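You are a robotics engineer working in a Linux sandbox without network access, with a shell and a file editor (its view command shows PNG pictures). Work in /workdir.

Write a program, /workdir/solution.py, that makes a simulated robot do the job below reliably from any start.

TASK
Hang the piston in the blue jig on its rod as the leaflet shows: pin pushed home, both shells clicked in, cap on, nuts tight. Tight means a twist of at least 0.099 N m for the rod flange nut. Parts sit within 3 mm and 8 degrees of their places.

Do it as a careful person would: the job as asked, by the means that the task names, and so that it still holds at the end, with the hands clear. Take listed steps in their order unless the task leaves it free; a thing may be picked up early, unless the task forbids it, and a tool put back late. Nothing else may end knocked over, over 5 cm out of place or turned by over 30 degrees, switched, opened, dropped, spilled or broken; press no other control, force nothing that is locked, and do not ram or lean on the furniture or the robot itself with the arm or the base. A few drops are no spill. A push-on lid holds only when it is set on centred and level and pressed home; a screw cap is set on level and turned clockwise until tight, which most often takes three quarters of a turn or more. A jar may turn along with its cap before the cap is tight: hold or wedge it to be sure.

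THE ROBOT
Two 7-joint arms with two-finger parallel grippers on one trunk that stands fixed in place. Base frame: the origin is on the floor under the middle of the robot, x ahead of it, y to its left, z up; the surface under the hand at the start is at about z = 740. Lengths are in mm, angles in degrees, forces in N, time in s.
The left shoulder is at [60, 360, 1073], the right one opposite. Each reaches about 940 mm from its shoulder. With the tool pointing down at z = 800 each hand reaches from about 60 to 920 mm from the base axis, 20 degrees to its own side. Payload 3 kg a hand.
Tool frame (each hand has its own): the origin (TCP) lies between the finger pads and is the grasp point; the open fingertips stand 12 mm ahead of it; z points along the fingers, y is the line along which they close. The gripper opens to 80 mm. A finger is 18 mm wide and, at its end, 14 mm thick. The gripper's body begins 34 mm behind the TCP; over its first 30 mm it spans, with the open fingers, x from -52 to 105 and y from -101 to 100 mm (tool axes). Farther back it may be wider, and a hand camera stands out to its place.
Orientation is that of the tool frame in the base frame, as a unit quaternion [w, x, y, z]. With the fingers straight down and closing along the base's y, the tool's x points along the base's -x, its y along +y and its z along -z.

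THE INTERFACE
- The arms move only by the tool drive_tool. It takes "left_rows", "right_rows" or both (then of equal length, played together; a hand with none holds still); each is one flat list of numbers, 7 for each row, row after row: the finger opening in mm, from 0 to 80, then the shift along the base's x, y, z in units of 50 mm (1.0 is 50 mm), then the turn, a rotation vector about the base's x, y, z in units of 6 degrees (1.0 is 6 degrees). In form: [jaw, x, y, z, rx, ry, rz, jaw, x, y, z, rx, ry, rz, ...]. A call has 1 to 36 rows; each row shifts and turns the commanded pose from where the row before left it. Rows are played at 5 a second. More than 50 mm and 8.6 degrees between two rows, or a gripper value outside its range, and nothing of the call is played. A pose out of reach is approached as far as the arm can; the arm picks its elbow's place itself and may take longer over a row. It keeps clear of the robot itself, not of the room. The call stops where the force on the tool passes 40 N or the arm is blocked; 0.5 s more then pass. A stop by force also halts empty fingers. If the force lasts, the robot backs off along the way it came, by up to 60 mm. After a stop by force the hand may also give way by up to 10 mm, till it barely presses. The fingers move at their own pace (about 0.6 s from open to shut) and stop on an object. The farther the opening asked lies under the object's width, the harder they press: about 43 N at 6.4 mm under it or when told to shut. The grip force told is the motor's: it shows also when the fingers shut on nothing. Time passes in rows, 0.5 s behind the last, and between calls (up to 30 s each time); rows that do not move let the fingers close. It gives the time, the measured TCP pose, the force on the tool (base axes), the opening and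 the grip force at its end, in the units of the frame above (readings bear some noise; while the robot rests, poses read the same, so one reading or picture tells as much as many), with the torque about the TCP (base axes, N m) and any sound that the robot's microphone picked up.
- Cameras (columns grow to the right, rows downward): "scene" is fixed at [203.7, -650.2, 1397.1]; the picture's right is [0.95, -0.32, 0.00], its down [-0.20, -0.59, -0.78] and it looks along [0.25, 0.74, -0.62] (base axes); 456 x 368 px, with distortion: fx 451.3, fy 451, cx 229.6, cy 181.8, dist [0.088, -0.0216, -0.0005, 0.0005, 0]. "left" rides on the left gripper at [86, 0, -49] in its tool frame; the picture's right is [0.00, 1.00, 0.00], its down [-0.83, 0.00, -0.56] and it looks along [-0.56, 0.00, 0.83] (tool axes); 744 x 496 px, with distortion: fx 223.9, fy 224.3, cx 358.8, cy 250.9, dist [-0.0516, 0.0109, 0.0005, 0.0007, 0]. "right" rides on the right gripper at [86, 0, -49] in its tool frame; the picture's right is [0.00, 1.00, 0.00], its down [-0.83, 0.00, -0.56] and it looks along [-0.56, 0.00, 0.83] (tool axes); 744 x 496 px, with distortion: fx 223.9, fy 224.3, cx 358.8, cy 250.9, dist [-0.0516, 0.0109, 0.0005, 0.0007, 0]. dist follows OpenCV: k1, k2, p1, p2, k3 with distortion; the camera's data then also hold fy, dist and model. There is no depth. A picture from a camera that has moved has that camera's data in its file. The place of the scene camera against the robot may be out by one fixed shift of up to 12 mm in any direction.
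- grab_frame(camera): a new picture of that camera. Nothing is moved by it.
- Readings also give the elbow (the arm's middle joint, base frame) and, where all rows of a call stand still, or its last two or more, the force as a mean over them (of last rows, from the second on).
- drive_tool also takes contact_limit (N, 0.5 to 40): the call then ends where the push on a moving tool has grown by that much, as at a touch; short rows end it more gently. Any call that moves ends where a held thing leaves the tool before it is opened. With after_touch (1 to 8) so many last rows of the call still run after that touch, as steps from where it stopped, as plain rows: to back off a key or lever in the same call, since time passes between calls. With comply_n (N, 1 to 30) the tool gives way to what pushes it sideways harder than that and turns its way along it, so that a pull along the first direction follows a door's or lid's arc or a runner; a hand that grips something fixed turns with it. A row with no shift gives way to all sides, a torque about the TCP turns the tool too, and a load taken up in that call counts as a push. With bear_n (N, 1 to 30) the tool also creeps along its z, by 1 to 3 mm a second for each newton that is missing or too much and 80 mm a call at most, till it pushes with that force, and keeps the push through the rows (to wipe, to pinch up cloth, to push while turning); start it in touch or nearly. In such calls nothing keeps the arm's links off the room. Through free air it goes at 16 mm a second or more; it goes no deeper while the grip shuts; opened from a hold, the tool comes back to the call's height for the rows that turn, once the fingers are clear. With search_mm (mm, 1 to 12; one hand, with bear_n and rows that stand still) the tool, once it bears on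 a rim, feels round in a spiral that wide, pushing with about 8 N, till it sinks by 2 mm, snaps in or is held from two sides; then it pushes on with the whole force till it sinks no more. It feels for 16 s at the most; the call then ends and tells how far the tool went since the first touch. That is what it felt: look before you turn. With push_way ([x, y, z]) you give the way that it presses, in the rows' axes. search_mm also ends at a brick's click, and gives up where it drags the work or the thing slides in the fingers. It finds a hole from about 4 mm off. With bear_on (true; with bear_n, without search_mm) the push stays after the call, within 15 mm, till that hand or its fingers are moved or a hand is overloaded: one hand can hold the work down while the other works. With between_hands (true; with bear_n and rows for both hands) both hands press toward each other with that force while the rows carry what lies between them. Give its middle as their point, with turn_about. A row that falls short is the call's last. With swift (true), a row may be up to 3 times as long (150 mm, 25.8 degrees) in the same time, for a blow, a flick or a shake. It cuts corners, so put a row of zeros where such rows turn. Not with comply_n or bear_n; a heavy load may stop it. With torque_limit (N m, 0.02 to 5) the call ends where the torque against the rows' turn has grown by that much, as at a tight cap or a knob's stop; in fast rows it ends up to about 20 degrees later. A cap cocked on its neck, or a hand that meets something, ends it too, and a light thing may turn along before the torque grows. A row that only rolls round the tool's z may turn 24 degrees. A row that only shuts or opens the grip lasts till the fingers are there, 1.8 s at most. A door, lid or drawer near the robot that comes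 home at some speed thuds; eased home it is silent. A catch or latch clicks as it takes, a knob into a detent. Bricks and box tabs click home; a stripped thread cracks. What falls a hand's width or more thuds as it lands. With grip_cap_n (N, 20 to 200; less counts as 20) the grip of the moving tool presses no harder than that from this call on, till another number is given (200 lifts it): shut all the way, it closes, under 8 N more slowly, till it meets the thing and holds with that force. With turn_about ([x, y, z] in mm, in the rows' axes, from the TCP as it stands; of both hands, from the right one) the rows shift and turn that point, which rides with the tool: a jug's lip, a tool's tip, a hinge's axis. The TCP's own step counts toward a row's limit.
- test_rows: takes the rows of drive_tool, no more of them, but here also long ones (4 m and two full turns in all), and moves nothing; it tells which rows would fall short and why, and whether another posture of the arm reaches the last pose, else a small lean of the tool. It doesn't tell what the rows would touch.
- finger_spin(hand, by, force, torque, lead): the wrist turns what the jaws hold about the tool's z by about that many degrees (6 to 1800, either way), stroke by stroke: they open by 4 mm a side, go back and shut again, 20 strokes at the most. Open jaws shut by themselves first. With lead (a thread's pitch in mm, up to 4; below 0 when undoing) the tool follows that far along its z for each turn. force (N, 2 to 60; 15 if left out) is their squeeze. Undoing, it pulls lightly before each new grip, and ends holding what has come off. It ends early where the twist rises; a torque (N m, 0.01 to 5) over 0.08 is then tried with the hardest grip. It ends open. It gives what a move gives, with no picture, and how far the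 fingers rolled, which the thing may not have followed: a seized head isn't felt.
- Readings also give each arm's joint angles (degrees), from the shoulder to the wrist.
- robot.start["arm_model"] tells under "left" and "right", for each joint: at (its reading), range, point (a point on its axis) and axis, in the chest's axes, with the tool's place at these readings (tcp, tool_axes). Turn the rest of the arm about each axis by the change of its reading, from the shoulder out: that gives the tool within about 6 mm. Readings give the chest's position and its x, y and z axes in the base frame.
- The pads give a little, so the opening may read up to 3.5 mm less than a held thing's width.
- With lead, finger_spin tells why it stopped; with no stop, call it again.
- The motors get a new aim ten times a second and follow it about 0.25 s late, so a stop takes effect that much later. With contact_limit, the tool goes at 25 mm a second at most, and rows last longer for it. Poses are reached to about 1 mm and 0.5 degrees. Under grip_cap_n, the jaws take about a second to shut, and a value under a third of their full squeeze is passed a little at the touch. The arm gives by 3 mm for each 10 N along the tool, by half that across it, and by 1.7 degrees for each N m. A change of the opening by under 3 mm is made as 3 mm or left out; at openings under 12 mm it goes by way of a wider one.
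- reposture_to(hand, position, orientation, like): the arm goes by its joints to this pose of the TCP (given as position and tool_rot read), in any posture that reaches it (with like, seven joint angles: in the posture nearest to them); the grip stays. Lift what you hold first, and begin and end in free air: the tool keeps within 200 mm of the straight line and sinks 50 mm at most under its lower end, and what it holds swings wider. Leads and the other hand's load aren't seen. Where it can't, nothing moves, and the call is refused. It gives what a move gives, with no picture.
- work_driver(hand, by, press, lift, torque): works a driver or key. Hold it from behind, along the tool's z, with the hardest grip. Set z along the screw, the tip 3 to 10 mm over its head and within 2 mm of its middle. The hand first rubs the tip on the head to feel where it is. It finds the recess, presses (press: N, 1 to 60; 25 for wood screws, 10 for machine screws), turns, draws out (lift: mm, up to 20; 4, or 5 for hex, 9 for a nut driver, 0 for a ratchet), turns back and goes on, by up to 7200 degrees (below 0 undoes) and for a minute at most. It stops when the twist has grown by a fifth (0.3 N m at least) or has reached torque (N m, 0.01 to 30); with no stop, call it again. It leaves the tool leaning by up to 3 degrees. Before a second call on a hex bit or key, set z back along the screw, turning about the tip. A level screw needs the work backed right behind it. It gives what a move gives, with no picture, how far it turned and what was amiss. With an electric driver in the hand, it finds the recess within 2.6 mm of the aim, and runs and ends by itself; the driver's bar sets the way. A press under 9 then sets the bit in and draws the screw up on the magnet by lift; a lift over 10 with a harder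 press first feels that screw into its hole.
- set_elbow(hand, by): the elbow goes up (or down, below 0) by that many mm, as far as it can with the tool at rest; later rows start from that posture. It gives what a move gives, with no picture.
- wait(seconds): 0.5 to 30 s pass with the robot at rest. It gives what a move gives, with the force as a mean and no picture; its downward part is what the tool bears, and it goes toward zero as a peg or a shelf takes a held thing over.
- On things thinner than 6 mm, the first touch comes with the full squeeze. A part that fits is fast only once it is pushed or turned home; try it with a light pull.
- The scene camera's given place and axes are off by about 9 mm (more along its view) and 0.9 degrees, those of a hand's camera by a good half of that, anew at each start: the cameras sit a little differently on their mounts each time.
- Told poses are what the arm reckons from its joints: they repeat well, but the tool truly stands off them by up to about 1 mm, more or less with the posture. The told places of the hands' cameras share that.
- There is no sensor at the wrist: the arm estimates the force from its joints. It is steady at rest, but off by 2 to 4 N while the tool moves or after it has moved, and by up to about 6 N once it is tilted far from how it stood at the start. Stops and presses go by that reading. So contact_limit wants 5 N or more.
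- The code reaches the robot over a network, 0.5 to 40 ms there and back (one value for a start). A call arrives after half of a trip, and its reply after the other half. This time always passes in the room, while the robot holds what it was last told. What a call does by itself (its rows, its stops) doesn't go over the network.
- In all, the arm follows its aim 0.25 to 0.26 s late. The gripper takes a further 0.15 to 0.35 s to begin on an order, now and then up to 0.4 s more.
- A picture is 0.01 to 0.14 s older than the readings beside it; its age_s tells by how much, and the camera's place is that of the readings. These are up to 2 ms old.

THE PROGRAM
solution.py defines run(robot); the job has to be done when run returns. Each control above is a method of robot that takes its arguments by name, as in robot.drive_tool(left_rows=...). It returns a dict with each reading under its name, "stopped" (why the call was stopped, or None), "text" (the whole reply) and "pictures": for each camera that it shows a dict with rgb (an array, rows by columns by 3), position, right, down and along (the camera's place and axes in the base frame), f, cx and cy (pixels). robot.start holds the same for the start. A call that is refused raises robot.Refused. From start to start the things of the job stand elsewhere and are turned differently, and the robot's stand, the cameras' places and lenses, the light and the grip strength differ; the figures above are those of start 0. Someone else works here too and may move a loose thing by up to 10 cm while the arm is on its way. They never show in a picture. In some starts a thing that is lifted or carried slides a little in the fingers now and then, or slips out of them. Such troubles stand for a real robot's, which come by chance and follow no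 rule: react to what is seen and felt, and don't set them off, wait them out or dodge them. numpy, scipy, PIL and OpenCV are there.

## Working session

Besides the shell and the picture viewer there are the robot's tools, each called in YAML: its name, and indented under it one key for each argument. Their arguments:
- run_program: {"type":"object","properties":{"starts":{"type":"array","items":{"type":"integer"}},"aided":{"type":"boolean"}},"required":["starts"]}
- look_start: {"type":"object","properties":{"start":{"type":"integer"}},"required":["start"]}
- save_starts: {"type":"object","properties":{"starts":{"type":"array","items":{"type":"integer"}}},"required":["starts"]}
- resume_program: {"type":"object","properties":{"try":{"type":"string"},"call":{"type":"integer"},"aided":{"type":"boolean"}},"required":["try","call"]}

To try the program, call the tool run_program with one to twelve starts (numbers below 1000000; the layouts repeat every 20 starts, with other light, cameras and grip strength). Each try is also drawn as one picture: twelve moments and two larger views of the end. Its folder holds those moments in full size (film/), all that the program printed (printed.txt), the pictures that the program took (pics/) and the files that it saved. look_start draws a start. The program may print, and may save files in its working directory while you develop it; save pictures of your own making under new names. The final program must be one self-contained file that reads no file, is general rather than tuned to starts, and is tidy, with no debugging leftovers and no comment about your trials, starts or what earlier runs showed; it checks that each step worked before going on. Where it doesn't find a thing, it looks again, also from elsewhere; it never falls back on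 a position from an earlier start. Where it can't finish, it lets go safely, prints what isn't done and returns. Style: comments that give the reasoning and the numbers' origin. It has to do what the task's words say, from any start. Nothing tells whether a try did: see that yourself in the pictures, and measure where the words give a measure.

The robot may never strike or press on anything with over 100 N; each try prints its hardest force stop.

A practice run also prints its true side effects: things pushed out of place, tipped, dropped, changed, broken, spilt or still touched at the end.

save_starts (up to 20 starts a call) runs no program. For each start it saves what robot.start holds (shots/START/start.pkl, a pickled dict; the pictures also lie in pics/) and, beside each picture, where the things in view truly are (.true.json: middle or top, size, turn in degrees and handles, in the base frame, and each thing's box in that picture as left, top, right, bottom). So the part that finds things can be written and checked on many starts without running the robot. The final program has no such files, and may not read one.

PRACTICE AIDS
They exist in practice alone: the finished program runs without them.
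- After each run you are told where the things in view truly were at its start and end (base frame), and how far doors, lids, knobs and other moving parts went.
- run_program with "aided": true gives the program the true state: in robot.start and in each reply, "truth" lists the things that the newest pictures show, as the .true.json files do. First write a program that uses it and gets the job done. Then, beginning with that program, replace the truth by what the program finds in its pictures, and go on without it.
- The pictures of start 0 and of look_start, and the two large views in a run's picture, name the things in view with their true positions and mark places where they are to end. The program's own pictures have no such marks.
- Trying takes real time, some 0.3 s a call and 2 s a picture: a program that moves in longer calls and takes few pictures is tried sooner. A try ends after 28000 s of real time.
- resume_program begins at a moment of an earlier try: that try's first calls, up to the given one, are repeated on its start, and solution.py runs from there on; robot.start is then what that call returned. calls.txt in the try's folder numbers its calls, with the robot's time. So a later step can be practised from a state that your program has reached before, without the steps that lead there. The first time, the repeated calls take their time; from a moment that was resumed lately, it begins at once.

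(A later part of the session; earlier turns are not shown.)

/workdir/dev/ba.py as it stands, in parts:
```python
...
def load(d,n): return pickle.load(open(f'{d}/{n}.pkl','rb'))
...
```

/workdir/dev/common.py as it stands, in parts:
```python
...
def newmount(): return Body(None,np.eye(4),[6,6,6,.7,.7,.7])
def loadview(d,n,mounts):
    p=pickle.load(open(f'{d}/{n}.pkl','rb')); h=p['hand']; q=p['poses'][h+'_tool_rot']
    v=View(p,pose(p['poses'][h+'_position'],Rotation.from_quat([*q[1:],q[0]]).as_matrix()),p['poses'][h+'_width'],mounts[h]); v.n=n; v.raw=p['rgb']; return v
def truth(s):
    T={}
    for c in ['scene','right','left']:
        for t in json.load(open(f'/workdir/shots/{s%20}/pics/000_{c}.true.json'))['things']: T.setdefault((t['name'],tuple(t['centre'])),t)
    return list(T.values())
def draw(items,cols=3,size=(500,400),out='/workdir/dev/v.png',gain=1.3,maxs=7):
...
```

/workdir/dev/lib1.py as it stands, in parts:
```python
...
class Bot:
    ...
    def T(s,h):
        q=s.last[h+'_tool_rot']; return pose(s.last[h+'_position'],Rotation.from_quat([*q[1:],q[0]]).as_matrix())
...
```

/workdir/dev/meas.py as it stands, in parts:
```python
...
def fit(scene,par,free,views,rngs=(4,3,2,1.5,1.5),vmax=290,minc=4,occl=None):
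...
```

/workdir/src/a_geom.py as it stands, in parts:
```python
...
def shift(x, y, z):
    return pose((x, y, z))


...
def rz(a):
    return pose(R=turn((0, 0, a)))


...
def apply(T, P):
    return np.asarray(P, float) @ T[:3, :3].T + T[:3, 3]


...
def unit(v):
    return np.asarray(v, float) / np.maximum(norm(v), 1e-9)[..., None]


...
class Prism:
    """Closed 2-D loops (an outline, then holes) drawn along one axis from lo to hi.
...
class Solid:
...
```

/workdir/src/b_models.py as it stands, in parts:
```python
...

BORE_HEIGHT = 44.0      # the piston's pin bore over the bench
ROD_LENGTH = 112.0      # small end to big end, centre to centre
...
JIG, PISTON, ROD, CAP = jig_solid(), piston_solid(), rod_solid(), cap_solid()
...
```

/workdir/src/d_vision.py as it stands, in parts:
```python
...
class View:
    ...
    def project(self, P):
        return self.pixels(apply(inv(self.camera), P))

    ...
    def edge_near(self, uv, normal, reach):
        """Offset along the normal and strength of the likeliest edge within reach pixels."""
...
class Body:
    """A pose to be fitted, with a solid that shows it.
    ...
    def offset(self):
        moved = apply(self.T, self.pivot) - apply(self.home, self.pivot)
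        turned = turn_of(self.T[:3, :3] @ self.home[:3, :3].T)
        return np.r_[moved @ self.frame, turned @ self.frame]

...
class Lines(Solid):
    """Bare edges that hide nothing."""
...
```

View /workdir/dev/v.png

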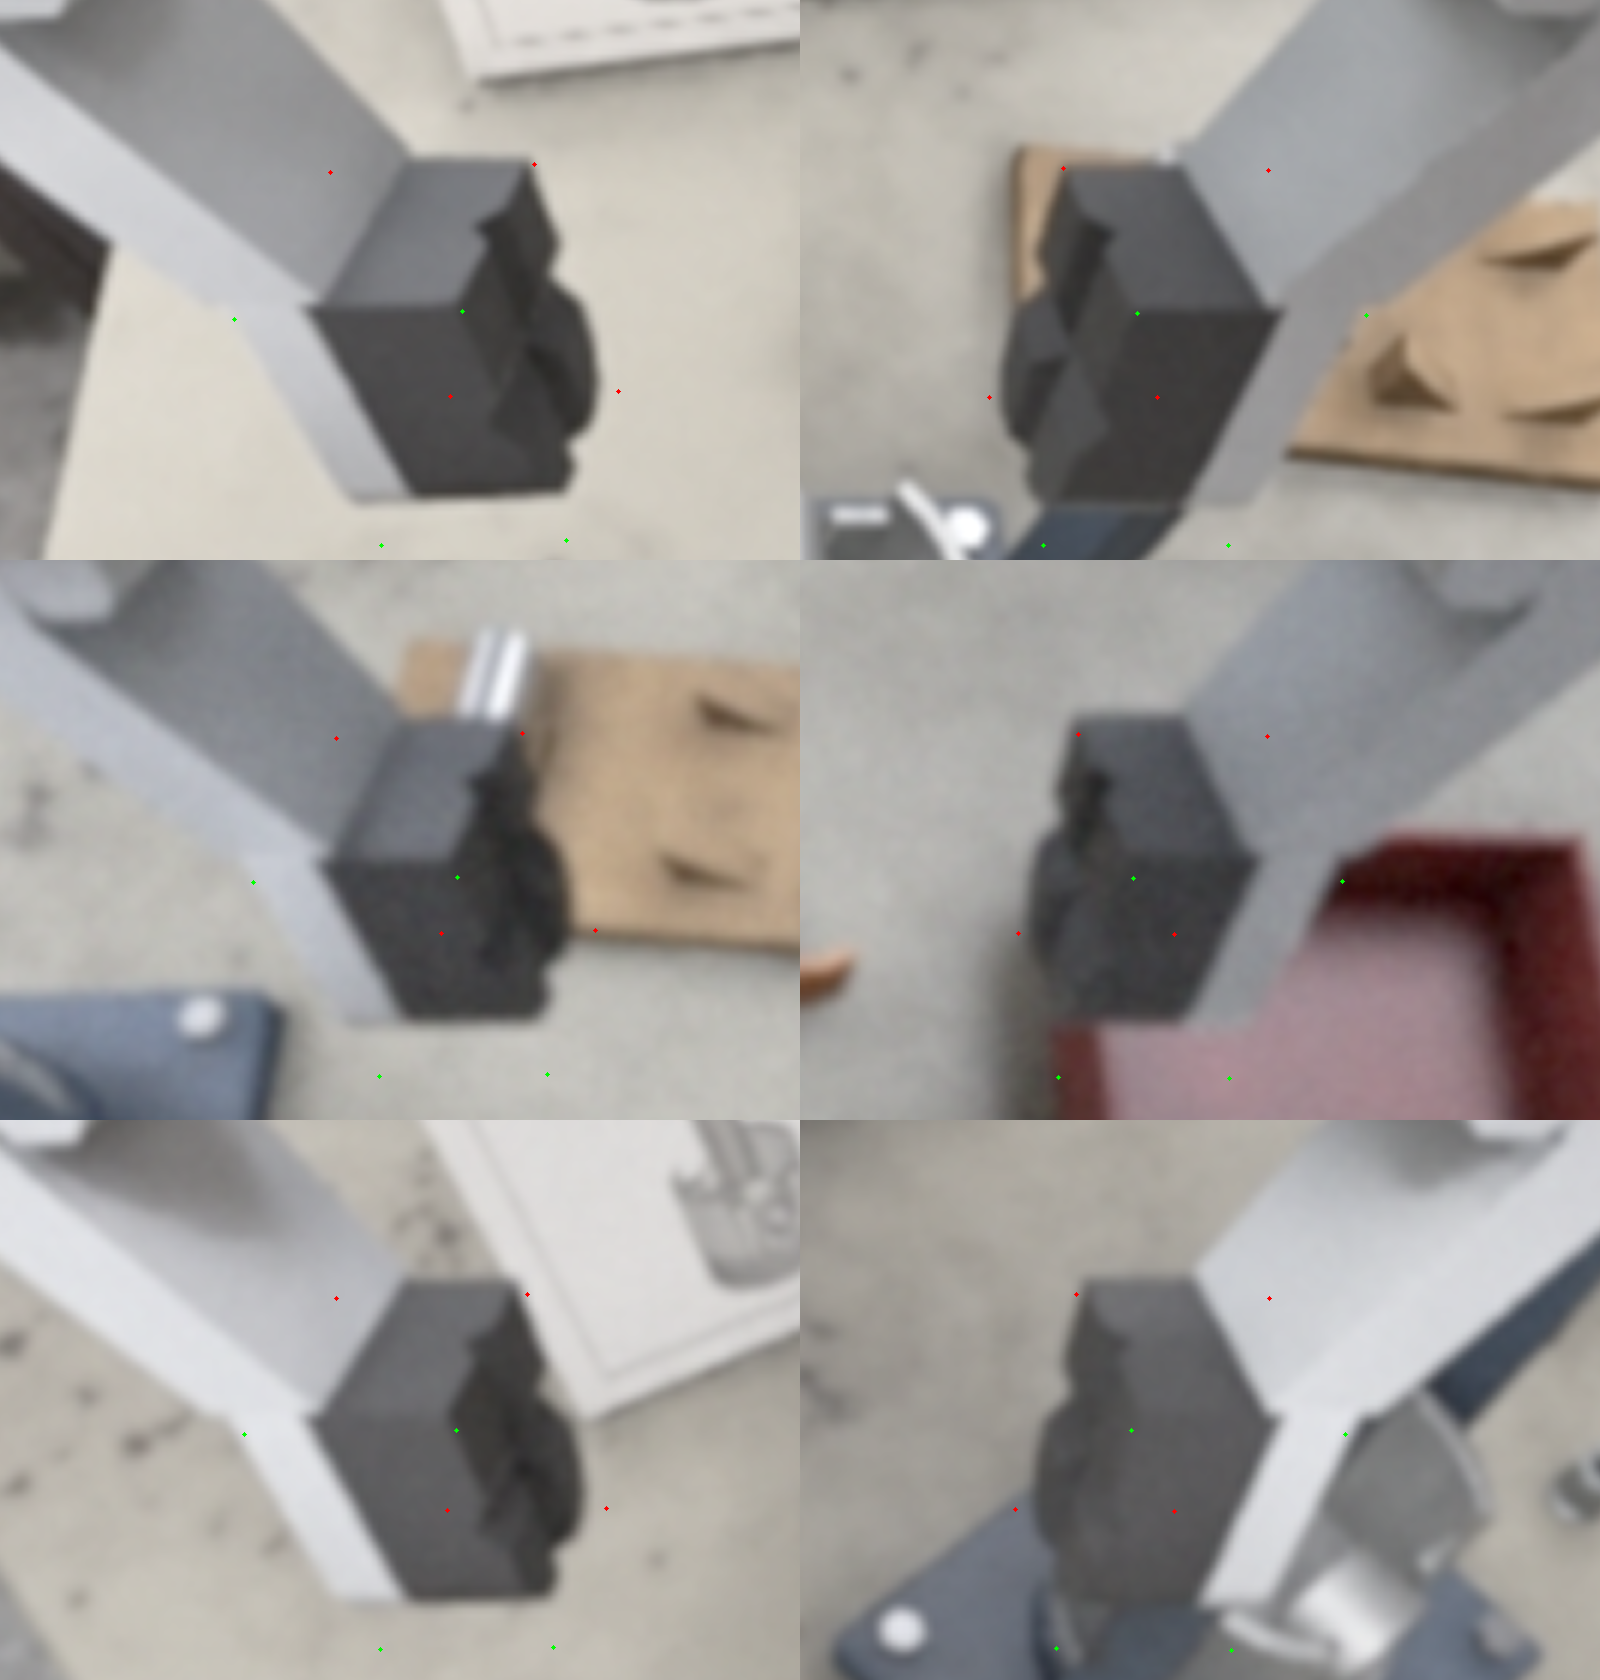

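```bash
cd /workdir && sed -i 's/^BORE_HEIGHT = 44.0 /BORE_HEIGHT = 43.0 /' src/b_models.py && cat > dev/t_cal.py <<'E'
from common import *
out={}
for s in (0,1,2,3,4,5,7,8,11,12):
    d=f'runs/006_start{s}'
    P=[t for t in truth(s) if t['name']=='new piston'][0]['centre']
    for h in ('left','right'):
      best=None
      for z0 in (-10,0,10):
        M={h:newmount()}; M[h].T=shift(0,0,z0)
        vs=[loadview(d,h[0]+str(i),M) for i in range(5)]
        jig=Body(JIG,shift(P[0],P[1],740),[1,1,.3,.1,.1,.3]); pis=Body(PISTON,shift(P[0],P[1],783),[10,10,3,.1,.1,2])
        fit([jig],vs,(14,10,7,5),screens=[pis],mounts=[M[h]])
        pis=Body(PISTON,jig.T@shift(0,0,43),[3,3,3,.1,.1,2])
        fit([jig,pis],vs,(3,2,1.5),mounts=[M[h]])
        if best is None or jig.score+pis.score>best[0]: best=(jig.score+pis.score,M[h],jig,pis)
      _,m,jig,pis=best
      print(s,h[0],m.offset(),'jig',jig.offset()[[0,1,2,5]],'pis',pis.offset()[[0,1,2,5]],'%.2f %.2f'%(jig.score,pis.score))
      out[s,h]=(m.T,jig.T)
pickle.dump(out,open('dev/cal0.pkl','wb'))
E
python3 dev/t_cal.py; cat dev/meas.py | head -60
```

```text
0 l [-0.85  3.7  -0.3  -0.04  0.09  0.59] jig [ 0.62 -0.03 -0.    0.03] pis [ 0.24  0.01  0.77 -0.21] 0.74 0.64
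0 r [ -3.54   6.45 -10.68   0.54   0.48   0.03] jig [ 0.8   0.03  0.11 -0.04] pis [ 0.6   0.2  -0.17  0.24] 0.58 0.53
1 l [ -1.82  -2.15 -11.29   0.12  -0.51   0.07] jig [ 0.43 -0.03 -0.22  0.05] pis [ 0.23 -0.12  0.52 -0.24] 0.74 0.67
1 r [ 1.8   2.56 11.66  0.49 -0.12  0.36] jig [ 1.11 -0.9  -0.68 -0.08] pis [0.51 0.09 0.26 0.13] 0.67 0.69
2 l [-1.19 -5.76 -1.15  0.09 -0.38  0.22] jig [-0.09 -0.08 -0.18 -0.15] pis [ 0.32  0.08  0.44 -0.03] 0.60 0.58
2 r [-3.49 -3.77 11.45  0.05 -0.13  0.04] jig [-0.82 -1.01 -0.89 -0.  ] pis [0.12 0.19 0.17 0.  ] 0.69 0.68
3 l [ 2.4   5.66 10.45 -0.03 -0.07  0.09] jig [ 0.98  1.3  -1.28  0.21] pis [ 0.19  0.08  0.69 -0.21] 0.69 0.65
3 r [-0.76  4.65 -8.41  0.48 -0.12  0.46] jig [-0.09  0.36 -0.12 -0.04] pis [0.05 0.54 0.11 0.25] 0.69 0.69
4 l [-5.08 -0.07 -5.51 -0.09  0.13  0.11] jig [0.31 0.15 0.2  0.05] pis [ 0.25 -0.02  0.56 -0.18] 0.70 0.60
4 r [-7.23 -0.16  4.15 -0.17  0.21 -0.28] jig [ 0.27 -0.25 -0.27  0.02] pis [ 0.47 -0.13  0.38  0.13] 0.58 0.55
5 l [-7.16  7.49  1.45 -0.51  0.46 -0.09] jig [-0.46  0.48  0.32 -0.  ] pis [-1.31  0.88  0.32 -0.02] 0.67 0.64
5 r [ 3.   -4.95  3.7  -0.05 -0.41  0.41] jig [-0.74 -0.06 -1.1  -0.04] pis [ 0.04  0.57  0.14 -0.03] 0.69 0.69
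7 l [  1.82   2.77 -12.99   0.29  -0.72  -0.44] jig [ 0.1  -0.08 -0.09 -0.03] pis [ 0.37 -0.02 -0.04 -0.08] 0.74 0.70
7 r [ 0.88  1.44  3.91  0.81  0.13 -0.03] jig [ 1.11  0.09 -0.37  0.06] pis [0.33 0.02 0.42 0.17] 0.68 0.70
8 l [ 4.49  4.11  2.11 -0.34 -0.57  0.  ] jig [-0.21 -0.37 -1.11 -0.13] pis [-0.05 -0.18  0.72 -0.15] 0.73 0.69
8 r [ 2.78  4.48 -3.27  0.22  0.07 -0.07] jig [-1.21  0.38 -0.37  0.01] pis [ 0.73 -0.35 -0.18  0.35] 0.67 0.70
11 l [-3.96 -0.2  -3.85  0.16  0.14 -0.46] jig [ 0.81  0.96  0.46 -0.01] pis [ 0.75  0.1  -3.51 -0.28] 0.57 0.44
11 r [-2.37  0.96 -1.8  -0.47 -0.19  0.09] jig [ 0.02  1.22 -0.06  0.  ] pis [0.56 0.05 0.17 0.17] 0.71 0.71
12 l [ -4.21   1.31 -10.47  -0.13   0.49   0.02] jig [ 0.75 -0.43  0.22  0.07] pis [ 0.23 -0.23  0.27 -0.06] 0.76 0.70
12 r [ 5.41  1.3   3.75 -0.21 -0.68 -0.3 ] jig [-0.25 -0.97  0.41 -0.12] pis [ 1.02 -0.81  0.7   0.31] 0.66 0.70
import sys,pickle; sys.path.insert(0,'/workdir/src')
from a_geom import *
from scipy.optimize import least_squares
class V:
    def __init__(s,d,n):
        p=pickle.load(open(f'{d}/{n}.pkl','rb')); s.p=p; s.n=n
        R=np.array([p['right'],p['down'],p['along']],float).T; u,_,v=np.linalg.svd(R)
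        s.T0=pose(p['position'],u@v); s.im=cv2.GaussianBlur(p['rgb'].astype(np.float32),(0,0),0.6)
        s.hand=p.get('hand')
        if 'poses' in p:
            q=p['poses'][s.hand+'_tool_rot']; s.tool=pose(p['poses'][s.hand+'_position'],Rotation.from_quat([*q[1:],q[0]]).as_matrix()); s.w=p['poses'][s.hand+'_width']
    def proj(s,X):
        p=s.p; x=X[...,0]/X[...,2]; y=X[...,1]/X[...,2]; k1,k2,p1,p2,k3=p['dist']
        r=x*x+y*y; g=1+r*(k1+r*(k2+r*k3))
        return np.stack([p['f']*(x*g+2*p1*x*y+p2*(r+2*x*x))+p['cx'],p['fy']*(y*g+p1*(r+2*y*y)+2*p2*x*y)+p['cy']],-1)
def search(im,uv,n,rng):
    o=np.arange(-rng-1,rng+1.01,0.5); t=n[:,::-1]*(1,-1)
    pr=0
    for k in(-1,0,1):
        q=(uv[:,None]+o[None,:,None]*n[:,None]+k*t[:,None]).astype(np.float32)
        pr=pr+cv2.remap(im,q[...,0],q[...,1],cv2.INTER_CUBIC,borderMode=cv2.BORDER_REPLICATE)/3
    g=norm(pr[:,2:]-pr[:,:-2]); o=o[1:-1]
    pk=(g[:,1:-1]>=g[:,2:])&(g[:,1:-1]>g[:,:-2])
    sc=pk*np.sqrt(g[:,1:-1])*np.exp(-0.5*(o[1:-1]/(rng*0.7))**2); j=sc.argmax(1)+1; r=np.arange(len(j))
    a,b,c=g[r,j-1],g[r,j],g[r,j+1]
    return o[j]+0.25*(a-c)/(a-2*b+c-1e-9), b*(sc.max(1)>0)
def fit(scene,par,free,views,rngs=(4,3,2,1.5,1.5),vmax=290,minc=4,occl=None):
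    # scene(par,view)-> (solid, T_cam_obj)
    par=dict(par)
    for rng in rngs:
        obs=[]
        for v in views:
            S,T=scene(par,v); eye=inv(T)[:3,3]
            i,sh=S.outline(eye,1.5*norm(eye)/224)
            X=apply(T,S.at(i,sh)); uv=v.proj(X); tg=v.proj(apply(T,S.at(i,sh)+0.1*unit(S.b[i]-S.a[i])))-uv; n=unit(tg)[:,::-1]*(1,-1)
            ok=(uv[:,0]>5)&(uv[:,0]<738)&(uv[:,1]>5)&((uv[:,1]<vmax)|((abs(uv[:,0]-359)<70)&(uv[:,1]<400)))&(X[:,2]>20)
            if ok.sum()<3: continue
            i,sh,uv,n=i[ok],sh[ok],uv[ok],n[ok]
            d,g=search(v.im,uv,n,rng); ok=g>minc
            obs.append((v,i[ok],sh[ok],(uv+n*d[:,None])[ok],n[ok],np.minimum(g[ok]/15,1)))
        x0=np.array([par[k] for k in free],float)
        def res(x):
            q={**par,**dict(zip(free,x))}; out=[]
            for v,i,sh,uv,n,w in obs:
                S,T=scene(q,v); out.append(((v.proj(apply(T,S.at(i,sh)))-uv)*n).sum(1)*w)
            return np.r_[np.concatenate(out),(x-x0)*0.05]
        r=least_squares(res,x0,loss='cauchy',f_scale=0.2*rng,max_nfev=8); par.update(zip(free,r.x))
        print(rng,len(r.fun),np.median(abs(r.fun)).round(3))
    print({k:round(float(par[k]),2) for k in free})
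    return par
def draw(scene,par,views,sc=4,cols=3,size=(130,130),out='/workdir/dev/v.png',gain=1.3):
    ims=[]
    for v in views:
        S,T=scene(par,v); eye=inv(T)[:3,3]; i,sh=S.outline(eye,1.2*norm(eye)/224); uv=v.proj(apply(T,S.at(i,sh)))
        c=(uv.max(0)+uv.min(0))/2; k=max(1,((uv.max(0)-uv.min(0))/size).max()*1.1); s=sc/k
        M=np.array([[-s,0,size[0]*sc/2+s*c[0]],[0,-s,size[1]*sc/2+s*c[1]]])
        im=cv2.warpAffine(np.clip(v.p['rgb'][:,:,::-1]*gain,0,255).astype(np.uint8),M,(size[0]*sc,size[1]*sc),flags=cv2.INTER_CUBIC)
        for q in uv@M[:,:2].T+M[:,2]: cv2.circle(im,(int(round(q[0])),int(round(q[1]))),0,(0,255,0),-1)
        cv2.putText(im,v.n,(4,14),0,0.5,(0,255,255)); ims.append(im)
    while len(ims)%cols: ims.append(ims[0]*0)
```

```bash
cd /workdir && cat > dev/t_pad.py <<'E'
from common import *
from scipy.optimize import least_squares
cal=pickle.load(open('dev/cal0.pkl','rb'))
vs=[]
for (s,h),(m,_) in cal.items():
    if (s,h[0]) in((0,'r'),(2,'l'),(4,'r'),(5,'l'),(11,'l')): continue
    M={h:newmount()}; M[h].T=m
    vs+=[loadview(f'runs/006_start{s}',h[0]+str(i),M) for i in (0,2,3)]
def lines(p):
    A,B,C=p[0:3],p[3:6],p[6:9]
    L=[(A,B),(A,C),(B,B*(1,0,1)+(0,1,0)),(C,C*(1,0,1)+(0,1,0))]
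    L=np.array(L)+(0,40,0); return np.vstack([L,L*(1,-1,1)])
def pts(p):
    L=lines(p); t=np.linspace(.15,.85,8)[None,:,None]
    return (L[:,:1]*(1-t)+L[:,1:]*t).reshape(-1,3),np.repeat(unit(L[:,1]-L[:,0]),8,0)
p=np.array([8.75,9.8,-6.3,8.75,9.5,8.3,-8.75,9.8,-6.8]); p0=p.copy()
for reach in(4,3,2,2):
    obs=[]; P,D=pts(p)
    for v in vs:
        uv=v.project(apply(v.tool,P)); n=unit(v.project(apply(v.tool,P+.1*D))-uv)[:,::-1]*(1,-1)
        o,g=v.edge_near(uv,n,reach); obs.append((v,uv+n*o[:,None],n,np.clip((g-2.5)/11.5,0,1)))
    def res(p):
        P,_=pts(p); return np.r_[np.concatenate([((v.project(apply(v.tool,P))-uv)*n).sum(1)*w for v,uv,n,w in obs]),(p-p0)*[1,0,0,1,0,0,1,0,0]*3]
    r=least_squares(res,p,loss='cauchy',f_scale=.7); p=r.x; print(p,np.median(abs(r.fun)))
print(r.fun[:-9].reshape(len(vs),8,8).mean(2)[::3])
E
python3 dev/t_pad.py; cat > dev/t_leaf.py <<'E'
from common import *
cal=pickle.load(open('dev/cal0.pkl','rb'))
items=[]
for s,ns in ((0,('first','l2','l4')),(12,('first','l3','r3'))):
    M={h:newmount() for h in('left','right')}
    for h in M: M[h].T=cal[s,h][0]
    T=truth(s); t=[t for t in T if t['name']=='leaflet'][0]; print(t, [t for t in T if t['name']=='scrap tray'])
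    L=Solid(Prism(1,-210,210,np.array([[-96,0],[96,0],[96,265],[80,265]])))
    b=Body(L,shift(*t['centre'][:2],740)@rz(t['yaw']+90))
    for n in ns: items.append((loadview(f'runs/006_start{s}',n,M),[b]))
draw(items,size=(620,460))
E
python3 dev/t_leaf.py
```

```text
[ 8.13  9.67 -5.32  2.94 13.   13.53 -8.87  8.72 -6.23] 0.6694528254506317
[  6.4   10.8   -3.9    2.31  13.45  14.08 -11.33   9.76  -4.96] 0.7713466583739952
[  6.08  11.01  -3.62   2.24  13.51  14.14 -12.04  10.05  -4.58] 0.6150046328027049
[  5.67  11.28  -3.34   2.33  13.46  14.08 -12.28  10.16  -4.46] 0.6054573852441337
[[ 0.75 -1.97 -1.12 -0.93  0.38 -0.15  0.66  0.64]
 [ 0.78 -0.66  0.16  0.35  1.16 -1.05  0.35 -0.32]
 [ 0.05  0.05 -1.72 -1.11  0.66  1.64  0.24  1.21]
 [ 1.38 -0.67 -0.35 -0.25 -1.25  1.06  0.7   0.38]
 [-0.88 -0.01  1.17 -0.    0.71  0.   -0.65  0.  ]
 [ 1.88  0.12 -0.67 -0.22  0.   -1.5   0.88  0.88]
 [ 0.29 -0.87 -0.45 -0.04  0.43  0.09  0.62  0.39]
 [ 0.72  0.71  1.38 -0.24  1.31 -0.89 -0.44 -1.61]
 [ 0.2   0.65  0.7   0.6  -0.49 -0.55 -0.03 -1.16]
 [ 0.72  0.12 -0.4  -1.4   0.5  -0.51 -0.56  1.27]
 [-0.01  1.85  1.3   0.67 -0.22 -1.62 -0.75 -1.9 ]
 [ 0.   -0.64  1.18 -0.19  1.15  0.01 -1.48 -1.47]
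 [ 1.93 -0.72 -0.24  0.12  0.   -0.15  0.33  0.09]
 [ 0.44 -0.89 -0.44 -1.02 -0.4   0.36  0.12  0.16]
 [ 0.48  0.01 -0.74 -1.3  -0.92  0.    1.92 -0.  ]]
{'name': 'leaflet', 'centre': [798.0, 22.0, 873.0], 'size': [420.0, 193.0, 265.0], 'yaw': -82.0, 'tilt': 0, 'foot_top_z': [740.0, 1005.0], 'box': [290, 36, 462, 251]} [{'name': 'scrap tray', 'centre': [530.0, -430.0, 755.0], 'size': [120.0, 110.0, 30.0], 'yaw': -90.0, 'tilt': 0, 'foot_top_z': [740.0, 770.0], 'box': [343, 341, 430, 372]}]
{'name': 'leaflet', 'centre': [825.0, -46.0, 873.0], 'size': [420.0, 193.0, 265.0], 'yaw': -97.0, 'tilt': 0, 'foot_top_z': [740.0, 1005.0], 'box': [191, 17, 368, 203]} [{'name': 'scrap tray', 'centre': [630.0, -530.0, 755.0], 'size': [120.0, 110.0, 30.0], 'yaw': -90.0, 'tilt': 0, 'foot_top_z': [740.0, 770.0], 'box': [379, 255, 462, 344]}]
```

View /workdir/dev/v.png

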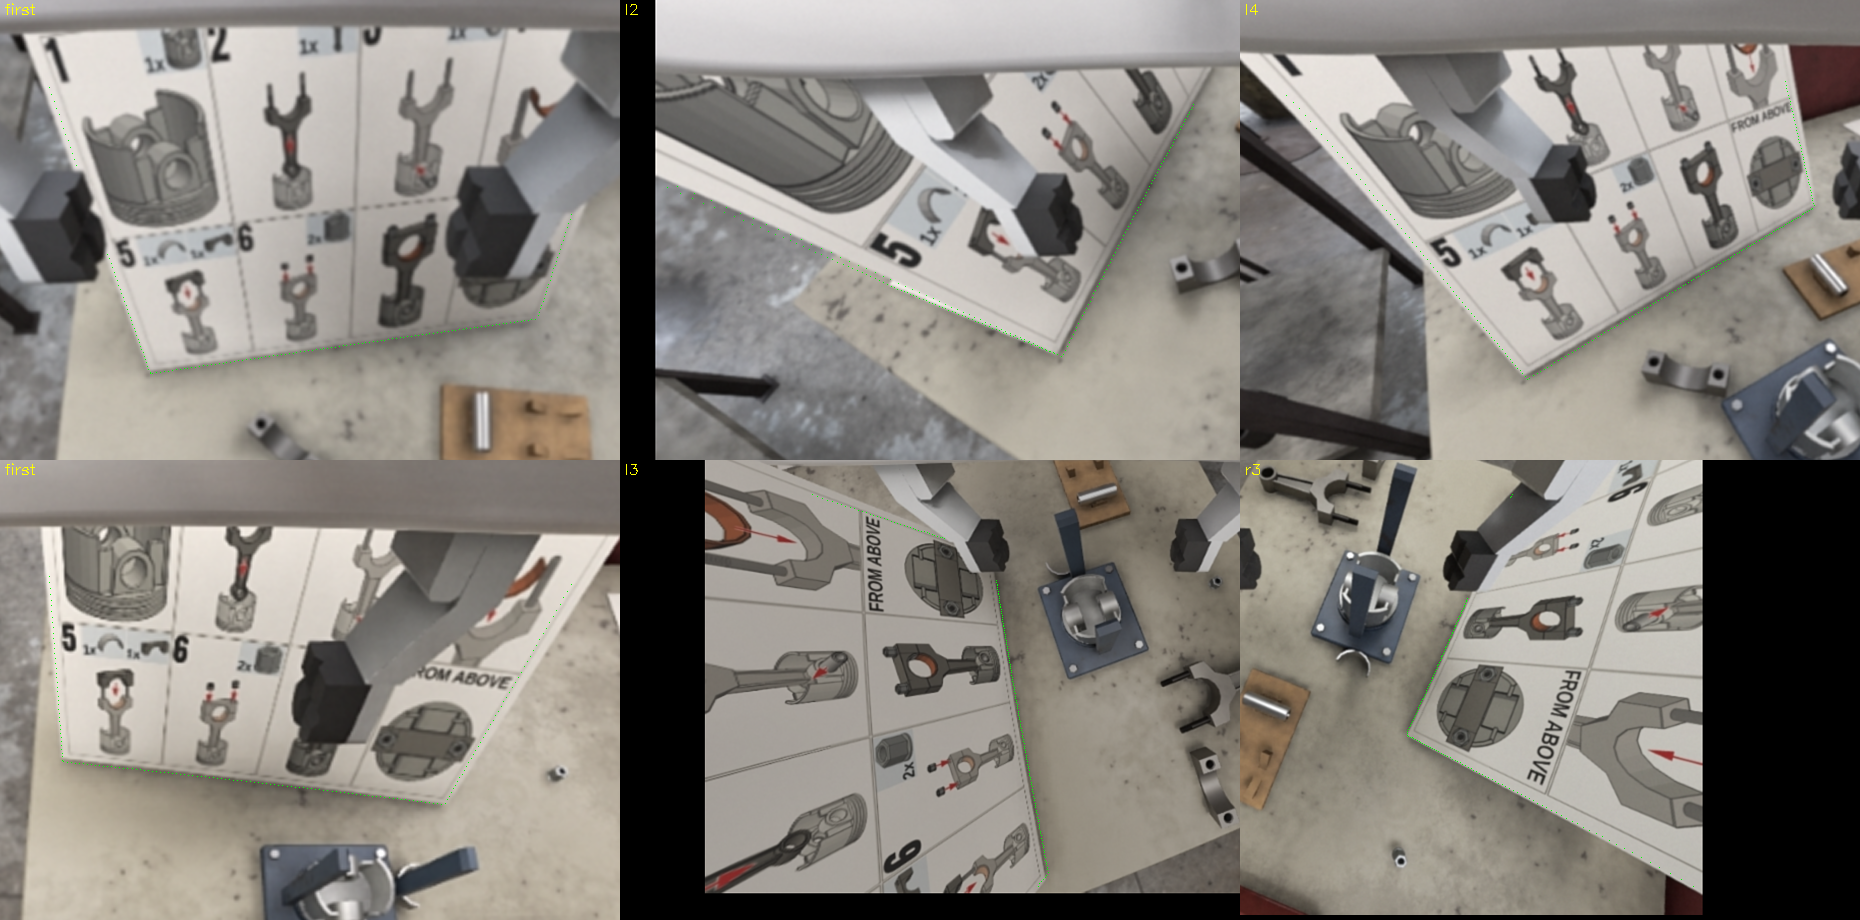

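```bash
cd /workdir && cat > dev/t_leaf.py <<'E'
from common import *
from scipy.optimize import least_squares
cal=pickle.load(open('dev/cal0.pkl','rb'))
obs=[]
def mk(top,z0): return Lines([[[-96,210*s,z0],[top,210*s,265]] for s in(1,-1)]+[[[-96,-210,z0],[-96,210,z0]]])
data=[]
for s in (0,1,3,7,8,12):
    M={h:newmount() for h in('left','right')}
    for h in M: M[h].T=cal[s,h][0]
    T=truth(s); t=[t for t in T if t['name']=='leaflet'][0]
    data.append((shift(*t['centre'][:2],740)@rz(t['yaw']+90),[loadview(f'runs/006_start{s}',n,M) for n in('first','l0','l1','l2','l3','l4','r2','r3','r4')]))
for top in(40,45,50,55,60,65,70,80):
    print(top,[round(fit([Body(mk(top,3),T,[3,1,1,.01,.01,1])],vs,(3,2)).score,2) for T,vs in data])
E
python3 dev/t_leaf.py; sed -i 's/(p-p0)\*\[1,0,0,1,0,0,1,0,0\]\*3/(p-p0)*[1,0,0,0,0,1,1,0,0]*300/; s/^p=np.array(\[8.75,9.8,-6.3,8.75,9.5,8.3/p=np.array([8.75,9.8,-6.3,4,12,12.2/' dev/t_pad.py; python3 dev/t_pad.py | head -8
```

```text
[ 8.75  9.27 -5.66  4.8  11.72 12.2  -8.75  8.68 -6.28] 0.7102245819274426
[ 8.75  9.34 -5.31  4.84 11.69 12.2  -8.75  8.46 -6.16] 0.8055487168336479
[ 8.75  9.35 -5.27  4.86 11.66 12.2  -8.75  8.43 -6.15] 0.5995196348681073
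[ 8.75  9.35 -5.24  4.86 11.65 12.2  -8.75  8.43 -6.15] 0.6015807910984025
[[ 0.71 -1.84 -1.35 -1.34  0.26 -0.18  0.98  0.91]
 [ 1.12 -0.82  0.07  0.1   0.55 -0.64  0.36 -0.1 ]
 [ 0.06  1.15 -1.7  -0.37  1.12  0.1   0.48  0.49]
 [ 1.13 -0.3   0.44  1.22 -1.64  0.97 -0.07 -1.07]Traceback (most recent call last):
  File "/workdir/dev/t_leaf.py", line 10, in <module>
    T=truth(s); t=[t for t in T if t['name']=='leaflet'][0]
                  ~~~~~~~~~~~~~~~~~~~~~~~~~~~~~~~~~~~~~~^^^
IndexError: list index out of range
```

```bash
cd /workdir && sed -i "s/T=truth(s); t=\[t for t in T if t\['name'\]=='leaflet'\]\[0\]/T=[t for t in truth(s) if t['name']=='leaflet']\n    if not T: continue\n    t=T[0]/" dev/t_leaf.py && python3 dev/t_leaf.py; python3 - <<'E'
import sys; sys.path.insert(0,'dev')
from common import *
for s in range(20):
    T=truth(s); P=np.array([t for t in T if t['name']=='new piston'][0]['centre']); P[2]=740
    print(s,P[:2],[(t['name'],(np.array(t['centre'])-P).tolist(),t['yaw']) for t in T if t['name'] in('scrap tray','leaflet')], sorted(set(t['name'] for t in T)-{'scrap tray','leaflet','new piston','short connecting rod','short wrist pin','rod cap','copper bearing shell','silver bearing shell','rod flange nut','shell board'}))
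E
```

```text
40 [0.45, 0.58, 0.61, 0.54]
45 [0.5, 0.59, 0.66, 0.55]
50 [0.58, 0.59, 0.71, 0.57]
55 [0.55, 0.62, 0.73, 0.56]
60 [0.51, 0.61, 0.69, 0.55]
65 [0.43, 0.56, 0.65, 0.51]
70 [0.39, 0.56, 0.62, 0.51]
80 [0.36, 0.54, 0.59, 0.53]
0 [500.   0.] [('leaflet', [298.0, 22.0, 133.0], -82.0), ('scrap tray', [30.0, -430.0, 15.0], -90.0)] []
1 [650.  50.] [('scrap tray', [30.0, -430.0, 15.0], -90.0)] ['wear plate']
2 [450.  50.] [('leaflet', [254.0, -4.0, 133.0], -89.0), ('scrap tray', [30.0, -430.0, 15.0], -90.0)] []
3 [550. -50.] [('leaflet', [257.0, -49.0, 133.0], -97.0), ('scrap tray', [30.0, -430.0, 15.0], -90.0)] []
4 [750.   0.] [('scrap tray', [30.0, -430.0, 15.0], -90.0)] ['wear plate']
5 [550.  50.] [('scrap tray', [30.0, -430.0, 15.0], -90.0), ('leaflet', [297.0, -32.0, 133.0], -86.0)] []
6 [600. 100.] [('scrap tray', [30.0, -430.0, 15.0], -90.0), ('leaflet', [248.0, 66.0, 133.0], -80.0)] ['wear plate']
7 [500.   0.] [('scrap tray', [30.0, -430.0, 15.0], -90.0), ('leaflet', [284.0, -10.0, 133.0], -85.0)] ['wear plate']
8 [650.   0.] [('scrap tray', [30.0, -430.0, 15.0], -90.0)] []
9 [600.   0.] [('scrap tray', [30.0, -430.0, 15.0], -90.0)] []
10 [700.  50.] [('scrap tray', [30.0, -430.0, 15.0], -90.0)] ['wear plate']
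11 [650.   0.] [('scrap tray', [30.0, -430.0, 15.0], -90.0), ('leaflet', [320.0, 19.0, 133.0], -91.0)] []
12 [ 600. -100.] [('scrap tray', [30.0, -430.0, 15.0], -90.0), ('leaflet', [225.0, 54.0, 133.0], -97.0)] []
13 [600.   0.] [('scrap tray', [30.0, -430.0, 15.0], -90.0)] ['wear plate']
14 [500.   0.] [('scrap tray', [30.0, -430.0, 15.0], -90.0), ('leaflet', [263.0, 74.0, 133.0], -92.0)] []
15 [700.  50.] [('scrap tray', [30.0, -430.0, 15.0], -90.0)] []
16 [ 500. -100.] [('leaflet', [277.0, 6.0, 133.0], -75.0), ('scrap tray', [30.0, -430.0, 15.0], -90.0)] []
17 [650.  50.] [('scrap tray', [30.0, -430.0, 15.0], -90.0), ('leaflet', [262.0, 2.0, 133.0], -90.0)] []
18 [650.  50.] [('scrap tray', [30.0, -430.0, 15.0], -90.0), ('leaflet', [266.0, -42.0, 133.0], -94.0)] []
19 [650. -50.] [('scrap tray', [30.0, -430.0, 15.0], -90.0)] ['wear plate']
```

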